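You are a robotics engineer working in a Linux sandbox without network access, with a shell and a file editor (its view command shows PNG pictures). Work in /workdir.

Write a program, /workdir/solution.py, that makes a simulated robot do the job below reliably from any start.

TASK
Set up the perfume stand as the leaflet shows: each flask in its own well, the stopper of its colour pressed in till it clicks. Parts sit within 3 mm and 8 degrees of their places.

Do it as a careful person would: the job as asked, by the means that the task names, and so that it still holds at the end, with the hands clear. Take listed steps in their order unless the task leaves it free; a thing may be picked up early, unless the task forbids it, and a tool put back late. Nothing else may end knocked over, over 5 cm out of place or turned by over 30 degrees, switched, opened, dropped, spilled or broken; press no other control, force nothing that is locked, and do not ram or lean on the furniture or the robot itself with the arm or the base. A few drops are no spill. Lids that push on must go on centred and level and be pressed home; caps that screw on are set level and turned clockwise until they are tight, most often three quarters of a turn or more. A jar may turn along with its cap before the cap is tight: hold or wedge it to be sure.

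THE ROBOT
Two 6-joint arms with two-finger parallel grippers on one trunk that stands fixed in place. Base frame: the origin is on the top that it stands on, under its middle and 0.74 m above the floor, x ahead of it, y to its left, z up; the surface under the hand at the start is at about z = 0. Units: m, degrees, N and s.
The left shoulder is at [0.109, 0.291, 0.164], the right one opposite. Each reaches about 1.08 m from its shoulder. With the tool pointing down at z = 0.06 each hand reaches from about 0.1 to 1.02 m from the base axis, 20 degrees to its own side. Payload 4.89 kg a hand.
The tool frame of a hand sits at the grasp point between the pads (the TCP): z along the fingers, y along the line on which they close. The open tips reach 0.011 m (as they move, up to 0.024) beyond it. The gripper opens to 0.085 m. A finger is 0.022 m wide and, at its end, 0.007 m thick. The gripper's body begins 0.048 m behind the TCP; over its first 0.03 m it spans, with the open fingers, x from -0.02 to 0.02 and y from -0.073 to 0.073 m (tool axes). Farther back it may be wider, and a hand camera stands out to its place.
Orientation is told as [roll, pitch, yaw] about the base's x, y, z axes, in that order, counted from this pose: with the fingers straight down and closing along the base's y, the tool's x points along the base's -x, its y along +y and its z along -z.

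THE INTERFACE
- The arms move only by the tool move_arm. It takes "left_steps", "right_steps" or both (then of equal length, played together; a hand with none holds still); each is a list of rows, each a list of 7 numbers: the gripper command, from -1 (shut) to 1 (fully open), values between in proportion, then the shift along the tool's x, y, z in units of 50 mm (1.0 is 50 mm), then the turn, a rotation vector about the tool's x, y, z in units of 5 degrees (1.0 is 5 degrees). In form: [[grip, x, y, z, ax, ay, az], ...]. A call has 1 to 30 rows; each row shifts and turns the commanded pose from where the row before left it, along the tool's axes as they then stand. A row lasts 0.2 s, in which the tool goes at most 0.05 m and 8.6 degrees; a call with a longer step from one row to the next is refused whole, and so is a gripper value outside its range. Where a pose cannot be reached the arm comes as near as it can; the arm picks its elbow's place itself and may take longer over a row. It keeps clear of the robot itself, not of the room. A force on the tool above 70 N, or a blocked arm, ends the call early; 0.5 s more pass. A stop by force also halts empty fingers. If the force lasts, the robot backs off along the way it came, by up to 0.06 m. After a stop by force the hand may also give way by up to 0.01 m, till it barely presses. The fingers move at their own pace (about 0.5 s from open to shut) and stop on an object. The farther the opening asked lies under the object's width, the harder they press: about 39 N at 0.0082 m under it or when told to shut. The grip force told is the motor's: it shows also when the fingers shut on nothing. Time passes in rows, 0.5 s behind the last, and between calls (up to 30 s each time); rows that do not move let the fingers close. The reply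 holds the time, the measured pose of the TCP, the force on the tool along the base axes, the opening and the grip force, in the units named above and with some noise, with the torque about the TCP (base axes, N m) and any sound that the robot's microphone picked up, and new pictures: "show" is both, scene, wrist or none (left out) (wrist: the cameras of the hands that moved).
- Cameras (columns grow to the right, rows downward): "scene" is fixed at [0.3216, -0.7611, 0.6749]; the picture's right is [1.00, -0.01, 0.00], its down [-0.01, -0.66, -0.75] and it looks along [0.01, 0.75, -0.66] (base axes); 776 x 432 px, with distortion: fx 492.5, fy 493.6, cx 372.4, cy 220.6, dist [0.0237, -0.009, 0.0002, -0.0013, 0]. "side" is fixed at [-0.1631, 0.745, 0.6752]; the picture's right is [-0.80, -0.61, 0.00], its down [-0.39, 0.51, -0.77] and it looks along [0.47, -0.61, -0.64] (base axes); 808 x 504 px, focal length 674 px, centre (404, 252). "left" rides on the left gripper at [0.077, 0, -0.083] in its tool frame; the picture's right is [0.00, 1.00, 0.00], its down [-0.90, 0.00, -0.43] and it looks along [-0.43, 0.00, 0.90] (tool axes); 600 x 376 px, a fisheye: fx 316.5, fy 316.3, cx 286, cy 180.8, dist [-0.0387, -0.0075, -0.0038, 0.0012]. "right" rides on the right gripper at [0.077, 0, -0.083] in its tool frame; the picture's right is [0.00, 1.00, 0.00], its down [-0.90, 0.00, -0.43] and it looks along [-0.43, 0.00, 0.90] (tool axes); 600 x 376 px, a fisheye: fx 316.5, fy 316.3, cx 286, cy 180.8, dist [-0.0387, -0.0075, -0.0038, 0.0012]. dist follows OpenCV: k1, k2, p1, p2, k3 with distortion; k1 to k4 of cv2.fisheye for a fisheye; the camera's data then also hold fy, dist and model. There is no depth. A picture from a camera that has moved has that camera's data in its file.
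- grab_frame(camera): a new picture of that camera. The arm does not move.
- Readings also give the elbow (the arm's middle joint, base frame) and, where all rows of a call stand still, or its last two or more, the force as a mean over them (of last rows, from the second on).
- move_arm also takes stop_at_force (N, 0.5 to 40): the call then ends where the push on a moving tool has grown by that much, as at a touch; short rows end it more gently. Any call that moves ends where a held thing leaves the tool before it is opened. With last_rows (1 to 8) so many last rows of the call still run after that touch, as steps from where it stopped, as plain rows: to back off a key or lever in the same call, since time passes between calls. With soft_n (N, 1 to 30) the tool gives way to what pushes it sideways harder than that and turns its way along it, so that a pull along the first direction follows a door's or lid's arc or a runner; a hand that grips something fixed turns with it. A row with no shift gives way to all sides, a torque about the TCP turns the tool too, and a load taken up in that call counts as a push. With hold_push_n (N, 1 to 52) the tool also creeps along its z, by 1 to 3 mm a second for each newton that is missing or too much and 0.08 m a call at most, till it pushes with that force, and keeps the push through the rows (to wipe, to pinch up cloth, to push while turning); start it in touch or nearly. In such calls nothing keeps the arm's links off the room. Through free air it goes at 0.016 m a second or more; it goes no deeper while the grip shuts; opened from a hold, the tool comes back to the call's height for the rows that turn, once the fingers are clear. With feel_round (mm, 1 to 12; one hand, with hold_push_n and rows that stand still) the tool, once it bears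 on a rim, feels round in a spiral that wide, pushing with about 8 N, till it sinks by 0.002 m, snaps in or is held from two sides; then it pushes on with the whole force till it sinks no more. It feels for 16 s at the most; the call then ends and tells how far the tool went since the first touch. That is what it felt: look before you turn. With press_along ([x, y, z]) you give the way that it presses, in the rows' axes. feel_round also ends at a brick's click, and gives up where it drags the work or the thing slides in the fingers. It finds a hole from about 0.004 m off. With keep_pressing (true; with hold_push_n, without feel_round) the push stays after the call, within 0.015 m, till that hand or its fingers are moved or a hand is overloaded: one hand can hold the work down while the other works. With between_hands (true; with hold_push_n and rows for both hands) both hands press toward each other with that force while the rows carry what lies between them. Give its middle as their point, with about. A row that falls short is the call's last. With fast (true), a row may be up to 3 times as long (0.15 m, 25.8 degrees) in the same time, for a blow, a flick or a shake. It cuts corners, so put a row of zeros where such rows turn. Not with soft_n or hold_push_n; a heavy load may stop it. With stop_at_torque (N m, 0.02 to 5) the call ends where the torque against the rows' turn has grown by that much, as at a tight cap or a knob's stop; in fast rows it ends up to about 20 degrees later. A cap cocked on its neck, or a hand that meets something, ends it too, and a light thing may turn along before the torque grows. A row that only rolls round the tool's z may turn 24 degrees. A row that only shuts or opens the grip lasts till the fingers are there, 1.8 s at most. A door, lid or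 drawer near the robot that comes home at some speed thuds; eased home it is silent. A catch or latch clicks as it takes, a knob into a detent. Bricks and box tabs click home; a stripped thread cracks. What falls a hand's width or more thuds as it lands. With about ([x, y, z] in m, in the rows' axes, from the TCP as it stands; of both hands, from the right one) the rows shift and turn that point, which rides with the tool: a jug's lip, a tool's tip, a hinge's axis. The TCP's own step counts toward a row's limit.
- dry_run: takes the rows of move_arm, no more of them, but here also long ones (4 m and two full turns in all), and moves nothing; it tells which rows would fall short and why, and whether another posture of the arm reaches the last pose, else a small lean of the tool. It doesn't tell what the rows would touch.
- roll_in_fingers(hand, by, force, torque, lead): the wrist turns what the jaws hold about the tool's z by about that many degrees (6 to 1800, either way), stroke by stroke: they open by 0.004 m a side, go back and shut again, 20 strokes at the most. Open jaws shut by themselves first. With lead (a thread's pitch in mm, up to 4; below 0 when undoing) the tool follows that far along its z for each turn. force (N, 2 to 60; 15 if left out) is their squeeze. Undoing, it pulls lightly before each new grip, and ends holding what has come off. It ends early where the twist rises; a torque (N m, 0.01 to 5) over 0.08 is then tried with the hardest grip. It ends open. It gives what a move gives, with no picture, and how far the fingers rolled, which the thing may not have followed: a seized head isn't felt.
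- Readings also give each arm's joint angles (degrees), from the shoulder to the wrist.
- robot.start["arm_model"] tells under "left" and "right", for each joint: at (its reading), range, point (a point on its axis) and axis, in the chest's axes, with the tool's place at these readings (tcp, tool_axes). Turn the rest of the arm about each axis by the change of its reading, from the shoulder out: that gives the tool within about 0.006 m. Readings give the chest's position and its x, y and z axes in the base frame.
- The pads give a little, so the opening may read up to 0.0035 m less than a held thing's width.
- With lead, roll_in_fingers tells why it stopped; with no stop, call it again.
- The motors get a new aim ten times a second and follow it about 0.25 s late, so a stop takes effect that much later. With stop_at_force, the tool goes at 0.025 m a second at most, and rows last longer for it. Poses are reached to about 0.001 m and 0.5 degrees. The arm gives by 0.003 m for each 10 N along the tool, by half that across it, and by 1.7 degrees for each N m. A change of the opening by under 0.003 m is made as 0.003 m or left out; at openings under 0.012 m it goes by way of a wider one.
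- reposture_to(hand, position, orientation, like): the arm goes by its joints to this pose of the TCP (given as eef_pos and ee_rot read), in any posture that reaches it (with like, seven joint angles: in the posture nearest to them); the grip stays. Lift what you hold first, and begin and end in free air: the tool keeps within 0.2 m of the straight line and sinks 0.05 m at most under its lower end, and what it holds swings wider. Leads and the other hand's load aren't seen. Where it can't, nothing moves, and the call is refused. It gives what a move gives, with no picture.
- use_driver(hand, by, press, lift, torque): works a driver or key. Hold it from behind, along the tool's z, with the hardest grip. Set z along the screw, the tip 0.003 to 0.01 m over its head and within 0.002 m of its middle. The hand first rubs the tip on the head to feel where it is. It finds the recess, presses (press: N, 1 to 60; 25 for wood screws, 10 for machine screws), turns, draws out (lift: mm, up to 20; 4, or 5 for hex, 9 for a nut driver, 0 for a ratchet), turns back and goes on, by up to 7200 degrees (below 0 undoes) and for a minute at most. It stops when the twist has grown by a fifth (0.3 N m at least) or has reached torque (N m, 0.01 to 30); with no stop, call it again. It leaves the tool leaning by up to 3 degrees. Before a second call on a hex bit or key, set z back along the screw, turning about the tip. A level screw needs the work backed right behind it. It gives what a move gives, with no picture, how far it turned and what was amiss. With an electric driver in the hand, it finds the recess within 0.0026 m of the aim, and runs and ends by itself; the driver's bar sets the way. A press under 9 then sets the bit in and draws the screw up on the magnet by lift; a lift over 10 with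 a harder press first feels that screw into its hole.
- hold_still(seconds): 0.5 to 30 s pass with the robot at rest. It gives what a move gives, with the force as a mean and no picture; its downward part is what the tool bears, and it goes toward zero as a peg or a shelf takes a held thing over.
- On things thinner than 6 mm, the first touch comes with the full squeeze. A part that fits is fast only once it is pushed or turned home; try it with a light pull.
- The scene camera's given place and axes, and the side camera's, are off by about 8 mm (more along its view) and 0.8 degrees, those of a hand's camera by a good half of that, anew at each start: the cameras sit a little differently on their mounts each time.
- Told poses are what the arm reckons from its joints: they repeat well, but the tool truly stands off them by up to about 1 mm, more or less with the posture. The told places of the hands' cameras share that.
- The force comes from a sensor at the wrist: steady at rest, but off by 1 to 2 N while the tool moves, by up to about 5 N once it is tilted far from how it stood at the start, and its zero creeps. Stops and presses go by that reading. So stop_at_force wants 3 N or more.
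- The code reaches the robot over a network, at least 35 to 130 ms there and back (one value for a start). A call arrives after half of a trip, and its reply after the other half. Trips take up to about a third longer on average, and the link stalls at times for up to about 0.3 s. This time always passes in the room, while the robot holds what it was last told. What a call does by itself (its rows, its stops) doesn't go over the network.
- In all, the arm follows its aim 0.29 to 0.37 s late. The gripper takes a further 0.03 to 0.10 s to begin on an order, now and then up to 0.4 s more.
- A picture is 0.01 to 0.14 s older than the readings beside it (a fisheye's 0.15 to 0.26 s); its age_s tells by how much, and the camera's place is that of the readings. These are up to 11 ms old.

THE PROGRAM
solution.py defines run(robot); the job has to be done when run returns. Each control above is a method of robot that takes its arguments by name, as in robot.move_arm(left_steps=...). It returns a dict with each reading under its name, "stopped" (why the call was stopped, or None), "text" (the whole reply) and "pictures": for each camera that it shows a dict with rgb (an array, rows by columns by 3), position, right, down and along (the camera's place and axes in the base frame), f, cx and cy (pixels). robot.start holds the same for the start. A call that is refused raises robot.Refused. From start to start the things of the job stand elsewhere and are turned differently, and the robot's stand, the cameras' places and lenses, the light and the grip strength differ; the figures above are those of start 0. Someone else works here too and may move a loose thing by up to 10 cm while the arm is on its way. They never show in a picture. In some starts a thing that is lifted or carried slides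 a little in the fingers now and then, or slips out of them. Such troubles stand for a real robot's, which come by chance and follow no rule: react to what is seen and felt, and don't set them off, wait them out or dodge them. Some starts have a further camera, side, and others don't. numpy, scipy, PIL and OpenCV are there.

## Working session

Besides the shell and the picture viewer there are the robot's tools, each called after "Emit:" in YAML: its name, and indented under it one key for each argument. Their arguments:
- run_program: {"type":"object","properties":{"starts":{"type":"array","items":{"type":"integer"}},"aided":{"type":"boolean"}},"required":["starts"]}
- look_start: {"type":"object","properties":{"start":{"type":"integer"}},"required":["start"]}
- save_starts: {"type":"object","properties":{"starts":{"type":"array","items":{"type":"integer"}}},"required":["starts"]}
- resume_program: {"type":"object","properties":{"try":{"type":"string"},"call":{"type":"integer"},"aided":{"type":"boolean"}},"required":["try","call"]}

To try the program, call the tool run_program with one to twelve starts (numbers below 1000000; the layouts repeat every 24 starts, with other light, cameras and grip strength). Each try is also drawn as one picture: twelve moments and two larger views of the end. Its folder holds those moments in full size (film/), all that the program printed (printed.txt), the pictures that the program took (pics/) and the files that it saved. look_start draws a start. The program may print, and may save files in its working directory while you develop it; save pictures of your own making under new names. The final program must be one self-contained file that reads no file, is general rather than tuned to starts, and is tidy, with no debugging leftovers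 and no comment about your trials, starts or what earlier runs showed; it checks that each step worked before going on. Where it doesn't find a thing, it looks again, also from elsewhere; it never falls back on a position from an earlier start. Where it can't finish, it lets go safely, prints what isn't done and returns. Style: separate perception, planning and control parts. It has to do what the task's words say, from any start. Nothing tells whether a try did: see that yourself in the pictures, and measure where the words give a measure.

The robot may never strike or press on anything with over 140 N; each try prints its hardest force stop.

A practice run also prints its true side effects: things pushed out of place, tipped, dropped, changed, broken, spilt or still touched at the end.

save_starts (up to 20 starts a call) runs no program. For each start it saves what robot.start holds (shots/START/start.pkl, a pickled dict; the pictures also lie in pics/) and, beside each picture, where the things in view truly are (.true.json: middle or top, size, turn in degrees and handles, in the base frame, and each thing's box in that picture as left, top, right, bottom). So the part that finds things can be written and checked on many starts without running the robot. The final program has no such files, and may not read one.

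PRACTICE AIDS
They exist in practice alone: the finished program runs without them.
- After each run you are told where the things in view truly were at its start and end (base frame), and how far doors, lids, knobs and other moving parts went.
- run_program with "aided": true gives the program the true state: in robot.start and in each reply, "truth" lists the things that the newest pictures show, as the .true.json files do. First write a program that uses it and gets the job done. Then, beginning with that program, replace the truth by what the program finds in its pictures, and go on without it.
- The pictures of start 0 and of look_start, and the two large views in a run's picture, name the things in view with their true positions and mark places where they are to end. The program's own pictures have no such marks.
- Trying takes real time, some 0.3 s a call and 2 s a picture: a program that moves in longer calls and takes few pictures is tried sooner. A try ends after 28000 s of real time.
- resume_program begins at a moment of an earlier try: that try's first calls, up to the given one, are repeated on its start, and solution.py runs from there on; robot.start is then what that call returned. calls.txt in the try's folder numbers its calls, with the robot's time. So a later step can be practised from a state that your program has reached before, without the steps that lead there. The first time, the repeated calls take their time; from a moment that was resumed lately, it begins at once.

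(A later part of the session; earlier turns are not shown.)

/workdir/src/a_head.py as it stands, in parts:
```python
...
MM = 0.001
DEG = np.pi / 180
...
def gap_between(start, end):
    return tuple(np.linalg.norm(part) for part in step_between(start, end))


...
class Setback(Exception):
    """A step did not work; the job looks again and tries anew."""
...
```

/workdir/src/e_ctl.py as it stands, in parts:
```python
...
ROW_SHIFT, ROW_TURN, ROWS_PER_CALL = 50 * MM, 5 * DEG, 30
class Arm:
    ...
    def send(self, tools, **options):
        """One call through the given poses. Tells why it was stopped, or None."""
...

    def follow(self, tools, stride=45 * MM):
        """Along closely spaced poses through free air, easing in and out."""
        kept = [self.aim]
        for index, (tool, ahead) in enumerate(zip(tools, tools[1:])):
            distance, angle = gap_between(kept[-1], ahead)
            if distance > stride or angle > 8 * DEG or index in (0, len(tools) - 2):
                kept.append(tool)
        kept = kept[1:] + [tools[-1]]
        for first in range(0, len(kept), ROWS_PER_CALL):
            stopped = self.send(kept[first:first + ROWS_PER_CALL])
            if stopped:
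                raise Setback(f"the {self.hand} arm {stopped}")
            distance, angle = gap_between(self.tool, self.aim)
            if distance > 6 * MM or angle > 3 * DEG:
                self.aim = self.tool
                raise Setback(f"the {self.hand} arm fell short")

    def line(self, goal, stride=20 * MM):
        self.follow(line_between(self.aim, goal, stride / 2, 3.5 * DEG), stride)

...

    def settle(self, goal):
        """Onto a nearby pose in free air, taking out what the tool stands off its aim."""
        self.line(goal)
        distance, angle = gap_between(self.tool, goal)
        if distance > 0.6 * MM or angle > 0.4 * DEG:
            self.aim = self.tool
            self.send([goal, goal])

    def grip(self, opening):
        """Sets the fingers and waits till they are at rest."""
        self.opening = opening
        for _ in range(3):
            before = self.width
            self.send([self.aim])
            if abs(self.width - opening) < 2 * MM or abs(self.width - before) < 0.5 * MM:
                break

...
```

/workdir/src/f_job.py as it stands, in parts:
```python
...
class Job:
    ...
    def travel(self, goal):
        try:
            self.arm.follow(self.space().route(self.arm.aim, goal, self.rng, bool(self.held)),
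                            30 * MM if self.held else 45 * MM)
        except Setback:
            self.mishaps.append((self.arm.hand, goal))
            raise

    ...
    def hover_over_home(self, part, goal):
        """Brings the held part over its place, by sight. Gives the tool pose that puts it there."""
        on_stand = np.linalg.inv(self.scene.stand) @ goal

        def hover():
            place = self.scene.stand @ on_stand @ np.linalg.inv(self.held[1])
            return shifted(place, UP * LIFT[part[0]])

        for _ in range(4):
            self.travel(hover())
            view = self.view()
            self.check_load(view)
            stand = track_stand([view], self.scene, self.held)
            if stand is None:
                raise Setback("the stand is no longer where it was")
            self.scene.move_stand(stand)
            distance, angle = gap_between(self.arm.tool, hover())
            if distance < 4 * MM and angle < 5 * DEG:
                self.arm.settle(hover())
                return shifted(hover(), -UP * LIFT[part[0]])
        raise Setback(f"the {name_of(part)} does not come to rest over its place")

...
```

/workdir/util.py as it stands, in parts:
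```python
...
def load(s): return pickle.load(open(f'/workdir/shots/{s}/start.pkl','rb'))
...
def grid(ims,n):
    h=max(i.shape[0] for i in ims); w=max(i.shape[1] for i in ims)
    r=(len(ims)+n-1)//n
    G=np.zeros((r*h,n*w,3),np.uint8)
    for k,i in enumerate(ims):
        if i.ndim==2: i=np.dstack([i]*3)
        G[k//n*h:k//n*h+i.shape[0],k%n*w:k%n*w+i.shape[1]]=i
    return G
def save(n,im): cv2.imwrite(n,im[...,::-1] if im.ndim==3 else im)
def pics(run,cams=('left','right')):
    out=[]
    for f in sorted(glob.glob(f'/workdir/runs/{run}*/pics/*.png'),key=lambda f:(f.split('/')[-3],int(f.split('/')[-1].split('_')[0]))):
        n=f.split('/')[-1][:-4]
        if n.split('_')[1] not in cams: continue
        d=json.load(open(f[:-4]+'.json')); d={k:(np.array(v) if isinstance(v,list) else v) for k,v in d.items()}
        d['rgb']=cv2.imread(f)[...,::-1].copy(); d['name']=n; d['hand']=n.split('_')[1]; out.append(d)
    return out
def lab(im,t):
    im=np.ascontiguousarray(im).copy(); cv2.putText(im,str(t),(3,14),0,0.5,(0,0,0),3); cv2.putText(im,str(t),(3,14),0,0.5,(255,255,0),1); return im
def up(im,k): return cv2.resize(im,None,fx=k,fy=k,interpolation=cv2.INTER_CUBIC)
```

Emit:
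run_program:
  starts: [24,25,27,28,29,31,32,33,34,35,36,37]
  aided: true

```text
start 24: the program ran to its end; ended at 724 s after 479 calls; force stops 0; side effects: none; picture: runs/013_start24/film.png
truly, at the start (base frame, m): sandstone stand middle [0.15, 0.177, 0.018], turned -12.0 degrees; red flask middle [0.246, 0.369, 0.035], turned 27.0 degrees; orange flask middle [0.375, -0.017, 0.035], turned -93.0 degrees; green flask middle [0.19, 0.46, 0.035], turned -76.0 degrees; blue flask middle [0.302, 0.313, 0.035], turned -178.0 degrees; red stopper middle [0.294, -0.092, 0.01], turned 135.0 degrees; orange stopper middle [0.329, 0.055, 0.01], turned -42.0 degrees; green stopper middle [0.214, -0.375, 0.01], turned -36.0 degrees; blue stopper middle [0.425, -0.095, 0.01], turned 15.0 degrees; leaflet middle [0.558, 0.027, 0.133], turned -91.0 degrees; clay pot middle [0.61, 0.59, 0.046], turned -90.0 degrees; stopper rack middle [0.25, -0.23, 0.02], turned -90.0 degrees
truly, at the end (base frame, m): sandstone stand middle [0.15, 0.178, 0.018], turned -12.0 degrees; red flask middle [0.05, 0.207, 0.054], turned 48.0 degrees; orange flask middle [0.118, 0.193, 0.054], turned -102.0 degrees; green flask middle [0.186, 0.178, 0.054], turned -72.0 degrees; blue flask middle [0.255, 0.164, 0.054], turned 168.0 degrees; red stopper middle [0.05, 0.207, 0.09], turned -55.0 degrees; orange stopper middle [0.118, 0.193, 0.09], turned -70.0 degrees; green stopper middle [0.186, 0.178, 0.09], turned -127.0 degrees; blue stopper middle [0.389, -0.053, 0.009], turned 103.0 degrees
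  slid 96 ('flask', 'blue') [0.2 2.6 0.2] tilt 1 yaw -178.0 -178
Trying again: the blue flask does not come to rest over its place.
  slid 157 ('flask', 'red') [-0.9 -1.6 -0.1] tilt 1 yaw 27.0 27
red stopper True 11.0 0.0003999999999999837
Trying again: the blue stopper is no longer where it was.
Trying again: the fingers touched something on the way to the blue stopper.
Trying again: the fingers touched something on the way to the blue stopper.
Trying again: the fingers touched something on the way to the blue stopper.
Trying again: the fingers touched something on the way to the blue stopper.
orange stopper True 18.4 0.0003999999999999837
  slid 388 ('stopper', 'green') [0.4 1.9 0.7] tilt 0 yaw 175.0 84
green stopper True 20.400000000000002 -2.7755575615628914e-17
Trying again: the fingers touched something on the way to the blue stopper.
Trying again: the fingers touched something on the way to the blue stopper.
Trying again: the fingers touched something on the way to the blue stopper.
Trying again: the fingers touched something on the way to the blue stopper.
Trying again: the fingers touched something on the way to the blue stopper.
Not done: blue stopper.

start 25: the program ran to its end; ended at 207 s after 138 calls; force stops 0; side effects: lotus flask is still touched; picture: runs/013_start25/film.png
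truly, at the start (base frame, m): sandstone stand middle [0.332, 0.007, 0.018], turned -92.0 degrees; red flask middle [0.261, 0.236, 0.035], turned 110.0 degrees; orange flask middle [0.172, 0.025, 0.035], turned 33.0 degrees; green flask middle [0.226, 0.108, 0.035], turned -76.0 degrees; blue flask middle [0.082, 0.111, 0.035], turned 144.0 degrees; red stopper middle [0.233, -0.407, 0.01], turned 123.0 degrees; orange stopper middle [0.435, -0.138, 0.01], turned 23.0 degrees; green stopper middle [0.245, -0.147, 0.01], turned 103.0 degrees; blue stopper middle [0.411, -0.03, 0.01], turned -42.0 degrees; leaflet middle [0.59, -0.009, 0.133], turned -88.0 degrees; stopper rack middle [0.3, -0.33, 0.02], turned -90.0 degrees; clay pot middle [0.66, 0.49, 0.046], turned -90.0 degrees; clay pot middle [0.64, -0.55, 0.046], turned -90.0 degrees
truly, at the end (base frame, m): sandstone stand middle [0.332, 0.007, 0.018], turned -92.0 degrees; red flask middle [0.261, 0.236, 0.035], turned 110.0 degrees; orange flask middle [0.342, 0.041, 0.054], turned 88.0 degrees; green flask middle [0.339, -0.028, 0.054], turned -93.0 degrees; blue flask middle [0.437, -0.33, 0.063], turned -119.0 degrees; red stopper middle [0.233, -0.407, 0.01], turned 123.0 degrees; orange stopper middle [0.435, -0.138, 0.01], turned 23.0 degrees; green stopper middle [0.245, -0.147, 0.01], turned 103.0 degrees; blue stopper middle [0.411, -0.03, 0.01], turned -42.0 degrees; stopper rack middle [0.3, -0.33, 0.02], turned -90.0 degrees; clay pot middle [0.64, -0.55, 0.046], turned -90.0 degrees; leaflet middle [0.59, -0.009, 0.133], turned -88.0 degrees
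  slid 123 ('flask', 'blue') [-0.7 -2.1  0.1] tilt 1 yaw 145.0 144
Trying again: the blue flask does not come to rest over its place.
Stopped: the left arm fell short.
Not done: red flask, blue flask, red stopper, orange stopper, green stopper, blue stopper.

start 27: the program ran to its end; ended at 651 s after 460 calls; force stops 0; side effects: none; picture: runs/013_start27/film.png
truly, at the start (base frame, m): sandstone stand middle [0.306, 0.107, 0.018], turned -91.0 degrees; red flask middle [0.259, 0.45, 0.035], turned -4.0 degrees; orange flask middle [0.416, 0.154, 0.035], turned -124.0 degrees; green flask middle [0.212, 0.302, 0.035], turned -40.0 degrees; blue flask middle [0.141, 0.082, 0.035], turned -59.0 degrees; red stopper middle [0.444, 0.039, 0.01], turned 59.0 degrees; orange stopper middle [0.206, -0.329, 0.01], turned -120.0 degrees; green stopper middle [0.314, -0.184, 0.01], turned 171.0 degrees; blue stopper middle [0.262, -0.179, 0.009], turned -47.0 degrees; leaflet middle [0.582, 0.103, 0.133], turned -88.0 degrees; clay pot middle [0.64, -0.45, 0.046], turned -90.0 degrees; stopper rack middle [0.205, -0.17, 0.02], turned -97.0 degrees; clay pot middle [0.66, 0.59, 0.046], turned -90.0 degrees
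truly, at the end (base frame, m): sandstone stand middle [0.306, 0.107, 0.018], turned -91.0 degrees; red flask middle [0.316, 0.212, 0.054], turned -2.0 degrees; orange flask middle [0.314, 0.143, 0.054], turned -92.0 degrees; green flask middle [0.313, 0.073, 0.054], turned -31.0 degrees; blue flask middle [0.312, 0.003, 0.054], turned -90.0 degrees; red stopper middle [0.316, 0.212, 0.09], turned -119.0 degrees; orange stopper middle [0.314, 0.143, 0.09], turned -145.0 degrees; green stopper middle [0.313, 0.073, 0.09], turned -161.0 degrees; blue stopper middle [0.262, -0.179, 0.009], turned -47.0 degrees
  slid 123 ('flask', 'green') [ 0.2 -3.3  0. ] tilt 1 yaw -40.0 -40
green stopper True 16.7 -2.7755575615628914e-17
red stopper True 17.3 -0.00030000000000002247
orange stopper True 11.7 0.0004999999999999727
Trying again: the fingers did not close on the blue stopper.
Trying again: the fingers did not close on the blue stopper.
Trying again: the fingers did not close on the blue stopper.
Trying again: the fingers did not close on the blue stopper.
Trying again: the fingers did not close on the blue stopper.
Trying again: the fingers did not close on the blue stopper.
Trying again: the fingers did not close on the blue stopper.
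Trying again: the fingers did not close on the blue stopper.
Trying again: the fingers did not close on the blue stopper.
Trying again: the fingers did not close on the blue stopper.
Not done: blue stopper.

start 28: the program ran to its end; ended at 269 s after 167 calls; force stops 0; side effects: rose flask is still touched; picture: runs/013_start28/film.png
truly, at the start (base frame, m): sandstone stand middle [0.306, 0.157, 0.018], turned -97.0 degrees; red flask middle [0.26, 0.389, 0.035], turned 70.0 degrees; orange flask middle [0.097, 0.058, 0.035], turned -166.0 degrees; green flask middle [0.399, 0.492, 0.035], turned -160.0 degrees; blue flask middle [0.163, 0.101, 0.035], turned 108.0 degrees; red stopper middle [0.231, -0.285, 0.01], turned -97.0 degrees; orange stopper middle [0.236, -0.047, 0.01], turned -145.0 degrees; green stopper middle [0.411, -0.098, 0.01], turned -84.0 degrees; blue stopper middle [0.141, -0.264, 0.01], turned -75.0 degrees; leaflet middle [0.592, 0.027, 0.133], turned -89.0 degrees; clay pot middle [0.64, -0.45, 0.046], turned -90.0 degrees
truly, at the end (base frame, m): sandstone stand middle [0.305, 0.157, 0.018], turned -97.0 degrees; red flask middle [0.324, 0.257, 0.145], turned 52.0 degrees; orange flask middle [0.317, 0.191, 0.054], turned -97.0 degrees; green flask middle [0.309, 0.121, 0.054], turned 143.0 degrees; blue flask middle [0.301, 0.052, 0.054], turned 82.0 degrees; red stopper middle [0.231, -0.285, 0.01], turned -97.0 degrees; orange stopper middle [0.236, -0.047, 0.01], turned -145.0 degrees; green stopper middle [0.411, -0.098, 0.01], turned -84.0 degrees; blue stopper middle [0.141, -0.264, 0.01], turned -75.0 degrees; leaflet middle [0.592, 0.027, 0.133], turned -89.0 degrees
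  slid 156 ('flask', 'red') [-1.1 -1.6 -0. ] tilt 1 yaw 52.0 52
Trying again: the red flask does not come to rest over its place.
Stopped: the right arm fell short.
Not done: red flask, red stopper, orange stopper, green stopper, blue stopper.

start 29: the program ran to its end; ended at 502 s after 371 calls; force stops 0; side effects: none; picture: runs/013_start29/film.png
truly, at the start (base frame, m): sandstone stand middle [0.3, 0.02, 0.018], turned -90.0 degrees; red flask middle [0.281, 0.25, 0.035], turned -53.0 degrees; orange flask middle [0.4, 0.282, 0.035], turned -56.0 degrees; green flask middle [0.428, 0.461, 0.035], turned -69.0 degrees; blue flask middle [0.206, -0.005, 0.035], turned -35.0 degrees; red stopper middle [0.192, -0.275, 0.01], turned -34.0 degrees; orange stopper middle [0.228, -0.086, 0.01], turned 91.0 degrees; green stopper middle [0.213, -0.193, 0.01], turned -17.0 degrees; blue stopper middle [0.401, 0.032, 0.01], turned -1.0 degrees; clay pot middle [0.66, 0.54, 0.046], turned -90.0 degrees; leaflet middle [0.601, 0.071, 0.133], turned -80.0 degrees; stopper rack middle [0.3, -0.28, 0.02], turned -90.0 degrees; clay pot middle [0.64, -0.5, 0.046], turned -90.0 degrees
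truly, at the end (base frame, m): sandstone stand middle [0.3, 0.02, 0.018], turned -90.0 degrees; red flask middle [0.308, 0.125, 0.054], turned -60.0 degrees; orange flask middle [0.308, 0.055, 0.054], turned -91.0 degrees; green flask middle [0.308, -0.015, 0.054], turned -150.0 degrees; blue flask middle [0.308, -0.085, 0.054], turned -90.0 degrees; red stopper middle [0.308, 0.125, 0.09], turned 65.0 degrees; orange stopper middle [0.308, 0.055, 0.09], turned 165.0 degrees; green stopper middle [0.308, -0.015, 0.09], turned 32.0 degrees; blue stopper middle [0.308, -0.085, 0.09], turned -136.0 degrees
  slid 153 ('flask', 'red') [-0.5  1.9  2.7] tilt 0 yaw -60.0 -60
red stopper True 25.0 -0.0006000000000000172
green stopper True 10.299999999999999 -0.00020000000000000573
blue stopper True 14.6 -0.00010000000000001674
  slid 341 ('stopper', 'orange') [ 0.4  2.5 -0.3] tilt 0 yaw -29.0 -122
  slid 344 ('stopper', 'orange') [ 0.1 -1.3  1.6] tilt 1 yaw 165.0 0
orange stopper True 24.0 -0.0007000000000000062
The perfume stand is set up.

start 31: the program ran to its end; ended at 723 s after 464 calls; force stops 0; side effects: none; picture: runs/013_start31/film.png
truly, at the start (base frame, m): sandstone stand middle [0.125, 0.079, 0.018], turned 90.0 degrees; red flask middle [0.205, 0.274, 0.035], turned -64.0 degrees; orange flask middle [0.302, 0.399, 0.035], turned -25.0 degrees; green flask middle [0.339, 0.488, 0.035], turned -168.0 degrees; blue flask middle [0.396, 0.336, 0.035], turned -132.0 degrees; red stopper middle [0.404, -0.044, 0.01], turned 52.0 degrees; orange stopper middle [0.401, -0.182, 0.01], turned -110.0 degrees; green stopper middle [0.364, -0.158, 0.01], turned -67.0 degrees; blue stopper middle [0.228, -0.359, 0.01], turned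 62.0 degrees; leaflet middle [0.572, 0.006, 0.133], turned -84.0 degrees; clay pot middle [0.66, 0.59, 0.046], turned -90.0 degrees; stopper rack middle [0.3, -0.23, 0.02], turned -90.0 degrees
truly, at the end (base frame, m): sandstone stand middle [0.125, 0.08, 0.018], turned 90.0 degrees; red flask middle [0.117, -0.025, 0.054], turned -60.0 degrees; orange flask middle [0.117, 0.045, 0.054], turned -90.0 degrees; green flask middle [0.117, 0.115, 0.054], turned 90.0 degrees; blue flask middle [0.117, 0.185, 0.054], turned 90.0 degrees; red stopper middle [0.117, -0.025, 0.09], turned -15.0 degrees; orange stopper middle [0.117, 0.045, 0.09], turned 1.0 degrees; green stopper middle [0.4, 0.161, 0.009], turned -93.0 degrees; blue stopper middle [0.117, 0.185, 0.09], turned -176.0 degrees
orange stopper True 32.4 -0.00010000000000001674
red stopper True 19.200000000000003 -0.00010000000000001674
Trying again: the right arm stopped in row 5 (right hand): the held thing left the tool; the commanded pose is now the measured one.
Trying again: the fingers touched something on the way to the green stopper.
Trying again: the fingers touched something on the way to the green stopper.
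  slid 341 ('stopper', 'blue') [-0.2  2.6 -0.1] tilt 0 yaw -28.0 -118
  slid 365 ('stopper', 'blue') [-1.5 -0.5  3.6] tilt 5 yaw -179.0 15
blue stopper True 19.400000000000002 -0.00020000000000000573
Trying again: the fingers touched something on the way to the green stopper.
Trying again: the fingers touched something on the way to the green stopper.
Trying again: the fingers touched something on the way to the green stopper.
Trying again: the fingers touched something on the way to the green stopper.
Trying again: the fingers touched something on the way to the green stopper.
Trying again: the fingers touched something on the way to the green stopper.
Not done: green stopper.

start 32: the program ran to its end; ended at 749 s after 480 calls; force stops 0; side effects: none; picture: runs/013_start32/film.png
truly, at the start (base frame, m): sandstone stand middle [0.207, 0.041, 0.018], turned -67.0 degrees; red flask middle [0.378, 0.283, 0.035], turned 100.0 degrees; orange flask middle [0.35, 0.088, 0.035], turned -14.0 degrees; green flask middle [0.295, 0.481, 0.035], turned -96.0 degrees; blue flask middle [0.351, 0.389, 0.035], turned -56.0 degrees; red stopper middle [0.209, -0.29, 0.01], turned -39.0 degrees; orange stopper middle [0.389, -0.241, 0.01], turned 38.0 degrees; green stopper middle [0.383, -0.281, 0.01], turned 18.0 degrees; blue stopper middle [0.444, -0.049, 0.01], turned -119.0 degrees; leaflet middle [0.601, 0.136, 0.133], turned -94.0 degrees; clay pot middle [0.64, -0.45, 0.046], turned -90.0 degrees; stopper rack middle [0.325, -0.267, 0.02], turned -107.0 degrees; clay pot middle [0.66, 0.59, 0.046], turned -90.0 degrees
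truly, at the end (base frame, m): sandstone stand middle [0.207, 0.041, 0.018], turned -67.0 degrees; red flask middle [0.174, 0.141, 0.054], turned 53.0 degrees; orange flask middle [0.201, 0.077, 0.054], turned -67.0 degrees; green flask middle [0.228, 0.012, 0.054], turned 173.0 degrees; blue flask middle [0.256, -0.053, 0.054], turned -67.0 degrees; red stopper middle [0.174, 0.141, 0.09], turned 39.0 degrees; orange stopper middle [0.201, 0.077, 0.09], turned -15.0 degrees; green stopper middle [0.468, -0.311, 0.009], turned -78.0 degrees; blue stopper middle [0.256, -0.053, 0.09], turned 59.0 degrees
Trying again: the fingers touched something on the way to the red stopper.
blue stopper True 10.9 0.00019999999999997797
red stopper True 15.899999999999999 0.00019999999999997797
Trying again: the green stopper is no longer where it was.
Trying again: the fingers touched something on the way to the green stopper.
Trying again: the fingers touched something on the way to the green stopper.
Trying again: the fingers touched something on the way to the green stopper.
orange stopper True 26.9 0.00019999999999997797
Trying again: the fingers touched something on the way to the green stopper.
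Trying again: the fingers touched something on the way to the green stopper.
Trying again: the fingers touched something on the way to the green stopper.
Trying again: the fingers touched something on the way to the green stopper.
Trying again: the fingers touched something on the way to the green stopper.
Trying again: the fingers touched something on the way to the green stopper.
Not done: green stopper.

start 33: the program ran to its end; ended at 637 s after 464 calls; force stops 0; side effects: none; picture: runs/013_start33/film.png
truly, at the start (base frame, m): sandstone stand middle [0.31, -0.104, 0.018], turned -86.0 degrees; red flask middle [0.13, 0.091, 0.035], turned -44.0 degrees; orange flask middle [0.256, 0.086, 0.035], turned -11.0 degrees; green flask middle [0.435, -0.007, 0.035], turned -40.0 degrees; blue flask middle [0.168, 0.223, 0.035], turned -34.0 degrees; red stopper middle [0.401, -0.253, 0.01], turned -172.0 degrees; orange stopper middle [0.433, -0.179, 0.01], turned -104.0 degrees; green stopper middle [0.192, -0.203, 0.01], turned -39.0 degrees; blue stopper middle [0.184, -0.101, 0.01], turned 173.0 degrees; leaflet middle [0.613, -0.103, 0.133], turned -97.0 degrees; clay pot middle [0.66, 0.39, 0.046], turned -90.0 degrees; clay pot middle [0.64, -0.65, 0.046], turned -90.0 degrees; stopper rack middle [0.3, -0.43, 0.02], turned -90.0 degrees
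truly, at the end (base frame, m): sandstone stand middle [0.31, -0.104, 0.018], turned -86.0 degrees; red flask middle [0.312, 0.001, 0.054], turned -26.0 degrees; orange flask middle [0.317, -0.069, 0.054], turned 4.0 degrees; green flask middle [0.32, -0.139, 0.054], turned -86.0 degrees; blue flask middle [0.325, -0.209, 0.054], turned -87.0 degrees; red stopper middle [0.312, 0.001, 0.09], turned 25.0 degrees; orange stopper middle [0.317, -0.069, 0.09], turned -172.0 degrees; green stopper middle [0.32, -0.139, 0.09], turned 25.0 degrees; blue stopper middle [0.148, 0.228, 0.009], turned 62.0 degrees
Trying again: the left arm stopped in row 4 (left hand): the held thing left the tool; the commanded pose is now the measured one.
  slid 168 ('flask', 'blue') [ 0.3 -0.1  6.4] tilt 0 yaw -89.0 -86
orange stopper True 25.900000000000002 -0.0007000000000000062
red stopper True 24.8 -0.00040000000000001146
green stopper True 19.5 -0.00010000000000001674
Trying again: the left arm stopped in row 5 (left hand): the held thing left the tool; the commanded pose is now the measured one.
Trying again: the fingers touched something on the way to the blue stopper.
Trying again: the fingers touched something on the way to the blue stopper.
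Trying again: the fingers touched something on the way to the blue stopper.
Trying again: the fingers touched something on the way to the blue stopper.
Trying again: the fingers touched something on the way to the blue stopper.
Trying again: the blue stopper is no longer where it was.
Trying again: the blue stopper is no longer where it was.
Trying again: the blue stopper is no longer where it was.
Not done: blue stopper.

start 34: the program ran to its end; ended at 729 s after 500 calls; force stops 0; side effects: none; picture: runs/013_start34/film.png
truly, at the start (base frame, m): sandstone stand middle [0.272, 0.023, 0.018], turned -125.0 degrees; red flask middle [0.19, 0.241, 0.035], turned 35.0 degrees; orange flask middle [0.287, 0.319, 0.035], turned -162.0 degrees; green flask middle [0.459, 0.321, 0.035], turned 160.0 degrees; blue flask middle [0.435, -0.009, 0.035], turned 100.0 degrees; red stopper middle [0.413, -0.23, 0.01], turned 7.0 degrees; orange stopper middle [0.207, -0.324, 0.01], turned 54.0 degrees; green stopper middle [0.369, -0.279, 0.01], turned 8.0 degrees; blue stopper middle [0.351, -0.222, 0.009], turned -31.0 degrees; leaflet middle [0.569, -0.022, 0.133], turned -88.0 degrees; clay pot middle [0.64, -0.5, 0.046], turned -90.0 degrees; stopper rack middle [0.286, -0.31, 0.02], turned -92.0 degrees
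truly, at the end (base frame, m): sandstone stand middle [0.272, 0.023, 0.018], turned -125.0 degrees; red flask middle [0.339, 0.104, 0.054], turned 24.0 degrees; orange flask middle [0.299, 0.047, 0.054], turned 145.0 degrees; green flask middle [0.258, -0.01, 0.054], turned 115.0 degrees; blue flask middle [0.218, -0.067, 0.054], turned 55.0 degrees; red stopper middle [0.339, 0.104, 0.09], turned 73.0 degrees; orange stopper middle [0.299, 0.047, 0.09], turned -71.0 degrees; green stopper middle [0.258, -0.01, 0.09], turned -12.0 degrees; blue stopper middle [0.351, -0.222, 0.009], turned -31.0 degrees
Trying again: the right arm stopped in row 4 (right hand): the held thing left the tool; the commanded pose is now the measured one.
green stopper True 18.5 -0.00010000000000001674
  slid 260 ('stopper', 'red') [-0.9 -1.4  3.4] tilt 2 yaw 69.0 -125
red stopper True 24.5 -0.00010000000000001674
orange stopper True 21.7 -0.00010000000000001674
Trying again: the fingers did not close on the blue stopper.
Trying again: the fingers did not close on the blue stopper.
Trying again: the fingers did not close on the blue stopper.
Trying again: the fingers did not close on the blue stopper.
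Trying again: the fingers did not close on the blue stopper.
Trying again: the fingers did not close on the blue stopper.
Trying again: the fingers did not close on the blue stopper.
Trying again: the fingers did not close on the blue stopper.
Trying again: the fingers did not close on the blue stopper.
Trying again: the fingers did not close on the blue stopper.
Not done: blue stopper.

start 35: the program ran to its end; ended at 572 s after 398 calls; force stops 0; side effects: none; picture: runs/013_start35/film.png
truly, at the start (base frame, m): sandstone stand middle [0.335, 0.118, 0.018], turned 71.0 degrees; red flask middle [0.126, 0.139, 0.035], turned 32.0 degrees; orange flask middle [0.225, 0.433, 0.035], turned -41.0 degrees; green flask middle [0.352, 0.37, 0.035], turned -49.0 degrees; blue flask middle [0.139, 0.282, 0.035], turned -161.0 degrees; red stopper middle [0.407, -0.114, 0.01], turned 38.0 degrees; orange stopper middle [0.308, -0.343, 0.01], turned -5.0 degrees; green stopper middle [0.165, -0.029, 0.01], turned 153.0 degrees; blue stopper middle [0.191, 0.051, 0.01], turned 50.0 degrees; leaflet middle [0.594, 0.124, 0.133], turned -96.0 degrees; clay pot middle [0.66, 0.59, 0.046], turned -90.0 degrees; stopper rack middle [0.341, -0.189, 0.02], turned -94.0 degrees
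truly, at the end (base frame, m): sandstone stand middle [0.335, 0.118, 0.018], turned 71.0 degrees; red flask middle [0.294, 0.021, 0.054], turned 41.0 degrees; orange flask middle [0.316, 0.087, 0.054], turned -19.0 degrees; green flask middle [0.339, 0.154, 0.054], turned -109.0 degrees; blue flask middle [0.361, 0.22, 0.054], turned -109.0 degrees; red stopper middle [0.294, 0.021, 0.09], turned -153.0 degrees; orange stopper middle [0.316, 0.087, 0.09], turned -101.0 degrees; green stopper middle [0.339, 0.154, 0.09], turned -172.0 degrees; blue stopper middle [0.361, 0.22, 0.09], turned 72.0 degrees
  slid 101 ('flask', 'green') [-0.3  1.7 -0.7] tilt 1 yaw -110.0 -109
  slid 126 ('flask', 'blue') [ 0.6 -2.   0.1] tilt 1 yaw -161.0 -161
Trying again: the orange flask does not come to rest over its place.
green stopper True 27.8 -2.7755575615628914e-17
blue stopper True 18.9 0.0002999999999999947
orange stopper True 28.400000000000002 -0.00020000000000000573
red stopper True 31.800000000000004 0.00019999999999997797
The perfume stand is set up.

start 36: the program ran to its end; ended at 653 s after 405 calls; force stops 0; side effects: none; picture: runs/013_start36/film.png
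truly, at the start (base frame, m): sandstone stand middle [0.276, -0.017, 0.018], turned 177.0 degrees; red flask middle [0.201, 0.259, 0.035], turned -174.0 degrees; orange flask middle [0.317, 0.349, 0.035], turned -123.0 degrees; green flask middle [0.251, 0.141, 0.035], turned -23.0 degrees; blue flask middle [0.56, 0.24, 0.035], turned -20.0 degrees; red stopper middle [0.298, -0.121, 0.01], turned -3.0 degrees; orange stopper middle [0.207, -0.365, 0.01], turned -23.0 degrees; green stopper middle [0.199, -0.15, 0.01], turned -71.0 degrees; blue stopper middle [0.183, -0.319, 0.01], turned 131.0 degrees; leaflet middle [0.569, -0.03, 0.133], turned -84.0 degrees; stopper rack middle [0.3, -0.33, 0.02], turned -90.0 degrees; clay pot middle [0.64, -0.55, 0.046], turned -90.0 degrees
truly, at the end (base frame, m): sandstone stand middle [0.276, -0.018, 0.018], turned 177.0 degrees; red flask middle [0.38, -0.031, 0.054], turned 147.0 degrees; orange flask middle [0.311, -0.027, 0.054], turned 177.0 degrees; green flask middle [0.305, 0.048, 0.017], turned 87.0 degrees; blue flask middle [0.171, -0.021, 0.054], turned -3.0 degrees; red stopper middle [0.343, -0.292, 0.009], turned 172.0 degrees; orange stopper middle [0.206, 0.168, 0.01], turned 29.0 degrees; green stopper middle [0.199, -0.15, 0.01], turned -71.0 degrees; blue stopper middle [0.183, -0.319, 0.01], turned 131.0 degrees; leaflet middle [0.569, -0.03, 0.133], turned -84.0 degrees
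Trying again: the left arm stopped in row 6 (left hand): the held thing left the tool; the commanded pose is now the measured one.
Trying again: the fingers touched something on the way to the green flask.
  slid 131 ('flask', 'orange') [-0.3  0.3  2.4] tilt 0 yaw -123.0 -123
Trying again: the fingers touched something on the way to the green flask.
Trying again: the fingers touched something on the way to the green flask.
Trying again: the fingers touched something on the way to the green flask.
Trying again: the fingers touched something on the way to the green flask.
Trying again: the fingers touched something on the way to the green flask.
Trying again: the fingers touched something on the way to the green flask.
Trying again: the fingers touched something on the way to the green flask.
Trying again: the fingers touched something on the way to the green flask.
Trying again: the left arm stopped in row 21 (left hand): the held thing left the tool; the commanded pose is now the measured one.
Trying again: the fingers touched something on the way to the red stopper.
Trying again: the fingers touched something on the way to the red stopper.
Trying again: the fingers touched something on the way to the red stopper.
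Trying again: the fingers touched something on the way to the red stopper.
Trying again: the orange stopper does not come to rest over its place.
Stopped: the left arm fell short.
Not done: green flask, red stopper, orange stopper, green stopper, blue stopper.

start 37: the program ran to its end; ended at 511 s after 356 calls; force stops 0; side effects: none; picture: runs/013_start37/film.png
truly, at the start (base frame, m): sandstone stand middle [0.38, -0.048, 0.018], turned -87.0 degrees; red flask middle [0.214, 0.224, 0.035], turned -155.0 degrees; orange flask middle [0.247, -0.089, 0.035], turned -83.0 degrees; green flask middle [0.399, 0.17, 0.035], turned -106.0 degrees; blue flask middle [0.285, 0.342, 0.035], turned 102.0 degrees; red stopper middle [0.182, -0.149, 0.01], turned -121.0 degrees; orange stopper middle [0.24, -0.011, 0.01], turned -113.0 degrees; green stopper middle [0.279, -0.452, 0.01], turned 160.0 degrees; blue stopper middle [0.197, -0.326, 0.01], turned 69.0 degrees; leaflet middle [0.59, -0.027, 0.133], turned -99.0 degrees; clay pot middle [0.64, -0.6, 0.046], turned -90.0 degrees; clay pot middle [0.66, 0.44, 0.046], turned -90.0 degrees
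truly, at the end (base frame, m): sandstone stand middle [0.38, -0.048, 0.018], turned -87.0 degrees; red flask middle [0.383, 0.057, 0.054], turned -178.0 degrees; orange flask middle [0.386, -0.013, 0.054], turned -87.0 degrees; green flask middle [0.39, -0.083, 0.054], turned -147.0 degrees; blue flask middle [0.394, -0.153, 0.054], turned 93.0 degrees; red stopper middle [0.383, 0.057, 0.09], turned -162.0 degrees; orange stopper middle [0.386, -0.013, 0.09], turned -177.0 degrees; green stopper middle [0.39, -0.083, 0.09], turned -50.0 degrees; blue stopper middle [0.394, -0.153, 0.09], turned -109.0 degrees
red stopper True 24.3 -0.00010000000000001674
orange stopper True 18.400000000000002 -0.00010000000000001674
  slid 261 ('stopper', 'green') [ 0.5 -3.5  0.7] tilt 0 yaw -110.0 -38
green stopper True 17.2 -0.0007000000000000062
blue stopper True 21.900000000000002 -2.7755575615628914e-17
The perfume stand is set up.
```

```bash
cd /workdir && for s in 25 28 36; do echo == $s; tail -n 16 runs/013_start$s/log.txt | grep -v PIC | cut -c1-200; done; grep -n "touched" -m1 runs/013_start32/printed.txt; grep "feel<pick" runs/013_start32/log.txt | grep stop | head -2 | cut -c1-420
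```

```text
== 25
124 t=191.0 l n=13  [0.3352, -0.0963, 0.1256] [-1.2, 0.4, -122.0] F=[0.4, 0.6, -1.0] w=0.0191   | follow<travel<hover_over_home<seat_flask<advance<work
125 t=191.9 l n=1  [0.3349, -0.0963, 0.1256] [-1.2, 0.4, -122.0] F=[0.2, 0.6, -1.0] w=0.0191   | picture<view<hover_over_home<seat_flask<advance<work
127 t=193.1 l n=2  [0.3349, -0.0962, 0.1256] [-1.2, 0.4, -122.0] F=[0.2, 0.6, -0.9] w=0.0191   | follow<travel<hover_over_home<seat_flask<advance<work
128 t=194.0 l n=1  [0.3349, -0.0963, 0.1256] [-1.2, 0.4, -122.0] F=[0.4, 0.7, -0.9] w=0.0191   | picture<view<hover_over_home<seat_flask<advance<work
130 t=195.1 l n=2  [0.3349, -0.0963, 0.1256] [-1.2, 0.4, -122.0] F=[0.4, 0.5, -0.9] w=0.0191   | follow<travel<hover_over_home<seat_flask<advance<work
131 t=196.0 l n=1  [0.3349, -0.0962, 0.1256] [-1.2, 0.4, -122.0] F=[0.4, 0.7, -0.8] w=0.0191   | picture<view<hover_over_home<seat_flask<advance<work
133 t=197.1 l n=2  [0.3349, -0.0962, 0.1256] [-1.2, 0.4, -122.0] F=[0.1, 0.5, -0.9] w=0.0191   | follow<travel<hover_over_home<seat_flask<advance<work
134 t=198.0 l n=1  [0.3349, -0.0962, 0.1256] [-1.2, 0.4, -122.0] F=[0.4, 0.7, -1.0] w=0.0191   | picture<view<hover_over_home<seat_flask<advance<work
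136 t=199.1 l n=2  [0.3349, -0.0962, 0.1256] [-1.2, 0.4, -122.0] F=[0.1, 0.8, -1.1] w=0.0191   | recover<work
137 t=201.0 l n=6  [0.3364, -0.097, 0.1761] [-1.2, 0.4, -122.0] F=[0.4, 1.1, -1.0] w=0.0191   | follow<line<recover<work
138 t=206.5 l n=24  [0.437, -0.3312, 0.1038] [0.1, 1.0, 30.1] F=[0.9, 1.3, -1.5] w=0.0191   | follow<travel<lay_down<recover<work
== 28
152 t=255.5 r n=1  [0.2201, 0.4385, 0.1158] [0.3, 0.0, 68.2] F=[-0.3, 0.1, -0.9] w=0.0187   | picture<view<pick<advance<work
154 t=258.4 r n=10  [0.3268, 0.257, 0.14] [0.4, 0.0, 51.3] F=[-0.5, 0.7, -0.8] w=0.0187   | follow<travel<hover_over_home<seat_flask<advance<work
155 t=259.3 r n=1  [0.3267, 0.2572, 0.1397] [0.4, 0.0, 51.3] F=[-0.7, 0.7, -0.7] w=0.0187   | picture<view<hover_over_home<seat_flask<advance<work
157 t=260.6 r n=2  [0.3246, 0.2571, 0.1397] [0.4, 0.0, 51.3] F=[-0.4, 0.6, -1.4] w=0.0187   | follow<travel<hover_over_home<seat_flask<advance<work
158 t=261.5 r n=1  [0.3248, 0.2571, 0.14] [0.4, 0.0, 51.3] F=[-0.3, 0.8, -1.2] w=0.0187   | picture<view<hover_over_home<seat_flask<advance<work
160 t=262.8 r n=2  [0.3248, 0.2571, 0.14] [0.4, 0.0, 51.3] F=[-0.4, 0.7, -1.4] w=0.0187   | follow<travel<hover_over_home<seat_flask<advance<work
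161 t=263.8 r n=1  [0.3248, 0.2571, 0.14] [0.4, 0.0, 51.3] F=[-0.2, 0.5, -1.3] w=0.0187   | picture<view<hover_over_home<seat_flask<advance<work
163 t=265.0 r n=2  [0.3248, 0.2571, 0.14] [0.4, 0.0, 51.3] F=[-0.1, 0.9, -1.3] w=0.0187   | follow<travel<hover_over_home<seat_flask<advance<work
164 t=266.0 r n=1  [0.3248, 0.2571, 0.14] [0.4, 0.0, 51.3] F=[-0.4, 0.5, -1.4] w=0.0187   | picture<view<hover_over_home<seat_flask<advance<work
166 t=267.2 r n=2  [0.3248, 0.2571, 0.14] [0.4, 0.0, 51.3] F=[-0.5, 0.6, -1.3] w=0.0187   | recover<work
167 t=269.2 r n=6  [0.3245, 0.2569, 0.1903] [0.4, 0.0, 51.3] F=[-0.5, 0.5, -1.2] w=0.0187   | follow<line<recover<work
== 36
391 t=632.4 l n=2  [0.333, -0.0187, 0.1582] [0.2, -52.0, -153.7] F=[0.9, -2.0, -0.9] w=0.0189   | follow<travel<hover_over_home<insert_stopper<advance<work
392 t=633.4 l n=1  [0.333, -0.0187, 0.1582] [0.2, -52.0, -153.7] F=[0.7, -1.6, -1.1] w=0.0189   | picture<view<hover_over_home<insert_stopper<advance<work
394 t=634.7 l n=2  [0.333, -0.0187, 0.1582] [0.2, -52.0, -153.7] F=[0.2, -1.7, -0.6] w=0.0189   | follow<travel<hover_over_home<insert_stopper<advance<work
395 t=635.6 l n=1  [0.333, -0.0187, 0.1582] [0.2, -52.0, -153.7] F=[0.7, -2.0, -0.9] w=0.0189   | picture<view<hover_over_home<insert_stopper<advance<work
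397 t=636.9 l n=2  [0.333, -0.0187, 0.1582] [0.2, -52.0, -153.7] F=[0.6, -2.0, -0.8] w=0.0189   | follow<travel<hover_over_home<insert_stopper<advance<work
398 t=637.8 l n=1  [0.333, -0.0187, 0.1582] [0.2, -52.0, -153.7] F=[0.5, -2.0, -0.8] w=0.0189   | picture<view<hover_over_home<insert_stopper<advance<work
400 t=639.1 l n=2  [0.333, -0.0187, 0.1582] [0.2, -52.0, -153.7] F=[0.9, -2.1, -0.5] w=0.0189   | recover<work
401 t=641.1 l n=6  [0.3332, -0.0189, 0.2085] [0.3, -51.9, -153.7] F=[1.2, -2.0, -1.5] w=0.0189   | follow<line<recover<work
402 t=646.0 l n=21  [0.2092, 0.1458, 0.0779] [-0.3, 37.7, -60.8] F=[0.3, 0.5, 0.5] w=0.0189   | follow<travel<lay_down<recover<work
403 t=650.0 l n=16 {'stop_at_force': 4.0} [0.209, 0.1459, 0.0339] [-0.4, 37.6, -60.8] F=[0.0, 0.6, 0.5] w=0.0189   | feel<lay_down<recover<work
404 t=651.1 l n=1  [0.209, 0.1459, 0.0339] [-0.4, 37.6, -60.8] F=[0.0, 0.5, 1.4] w=0.0283   | grip<release<lay_down<recover<work
405 t=652.9 l n=5  [0.2089, 0.1461, 0.0787] [-0.4, 37.6, -60.8] F=[0.2, 0.5, 0.5] w=0.0283   | follow<line<release<lay_down<recover<work
1:Trying again: the fingers touched something on the way to the red stopper.
65 t=106.2 l n=9 {'stop_at_force': 5.0} [0.3505, 0.0871, 0.0758] [0.1, 0.0, 91.0] F=[-0.1, 0.3, 0.3] w=0.0331   | feel<pick<advance<work
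92 t=147.6 l n=9 {'stop_at_force': 5.0} [0.3777, 0.2833, 0.0758] [0.0, 0.1, -34.9] F=[0.0, 0.3, 0.8] w=0.0336   | feel<pick<advance<work
```

```bash
cd /workdir && python - <<'E'
s=open('src/e_ctl.py').read()
a=s.index('    def follow('); b=s.index('    def line(')
s=s[:a]+'''    def follow(self, tools, stride):
        """Along closely spaced poses through free air, easing in and out."""
        kept = [self.aim]
        for index, (tool, ahead) in enumerate(zip(tools, tools[1:])):
            distance, angle = gap_between(kept[-1], ahead)
            if distance > stride or angle > 7.5 * DEG or index in (0, len(tools) - 2):
                kept.append(tool)
        kept = kept[1:] + [tools[-1]]
        for first in range(0, len(kept), ROWS_PER_CALL):
            distance, angle = self._reach(kept[first:first + ROWS_PER_CALL])
        if distance > 0.6 * MM or angle > 0.35 * DEG:
            self._reach(kept[-1:])

    def _reach(self, tools):
        """One call in free air. The aim is then taken from the readings, so that no error adds up."""
        stopped = self.send(tools)
        if stopped:
            raise Setback(f"the {self.hand} arm {stopped.split(';')[0]}")
        self.aim = self.tool
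        distance, angle = gap_between(self.aim, tools[-1])
        if distance > 5 * MM or angle > 2.5 * DEG:
            raise Setback(f"the {self.hand} arm fell short")
        return distance, angle

'''+s[b:]
a=s.index('    def settle('); b=s.index('    def grip(')
s=s[:a]+s[b:]
open('src/e_ctl.py','w').write(s)
s=open('src/f_job.py').read()
s=s.replace("self.arm.settle(hover())","self.arm.line(hover())").replace("else 45 * MM)","else 43 * MM)")
open('src/f_job.py','w').write(s)
E
grep "feel<pick" runs/013_start32/log.txt | grep "stopped" | head -1 | cut -c1-420
cat > exp/data.py <<'E'
import sys,os; sys.path[:0]=['/workdir']
from util import *
def frames(run):
    d=glob.glob(f'/workdir/runs/{run}')[0]
    M=pickle.load(open(d+'/meta.pkl','rb'))
    F=sorted([f for f in glob.glob(d+'/pics/*.png') if not os.path.basename(f).startswith('000')],key=lambda f:int(os.path.basename(f).split('_')[0]))
    assert len(F)==len(M),(len(F),len(M))
    for m,f in zip(M,F): m['file']=f; m['run']=os.path.basename(d); m['id']=m['run'].split('start')[1]+':'+str(m['n']); m['kind']=m['stack'].replace('picture<view<','').replace('<advance<work','')
    return M
def pic(m):
    d=json.load(open(m['file'][:-4]+'.json')); d['rgb']=cv2.imread(m['file'])[...,::-1].copy(); return d
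def runs(*pre): return [os.path.basename(d) for p in pre for d in sorted(glob.glob(f'/workdir/runs/{p}*'))]
E
python - <<'E'
exec(open('exp/data.py').read())
from collections import Counter
A=[m for r in runs('012','013') for m in frames(r)]
print(Counter((m['kind'],m['part'] and m['part'][0]) for m in A))
M=frames('013_start32'); save('v/a.png',grid([lab(pic(m)['rgb'],m['id']+m['cam']) for m in M[:12]],3))
E
```

```text
170 t=266.3 l n=12 {'stop_at_force': 5.0} [0.1887, -0.2762, 0.0258] [0.1, 37.0, 140.8] F=[-1.0, 1.3, 1.7] w=0.0305  stopped in row 12 (left hand): the force on the tool changed by as much as was asked; the commanded pose now lies on the row's line, as far along as the tool got | feel<pick<advance<work
Counter({('confirm<pick', 'stopper'): 198, ('look<examine', 'stopper'): 162, ('confirm<pick', 'flask'): 127, ('look<examine', 'flask'): 120, ('look<survey<survey_all<prepare', None): 112, ('look<prepare', None): 112, ('confirm<press', 'stopper'): 76, ('hover_over_home<seat_flask', 'flask'): 70, ('pick', 'flask'): 57, ('pick', 'stopper'): 55, ('hover_over_home<insert_stopper', 'stopper'): 42, ('insert_stopper', 'stopper'): 38, ('look<search<examine', 'stopper'): 15, ('look<make_room', 'stopper'): 2})
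```

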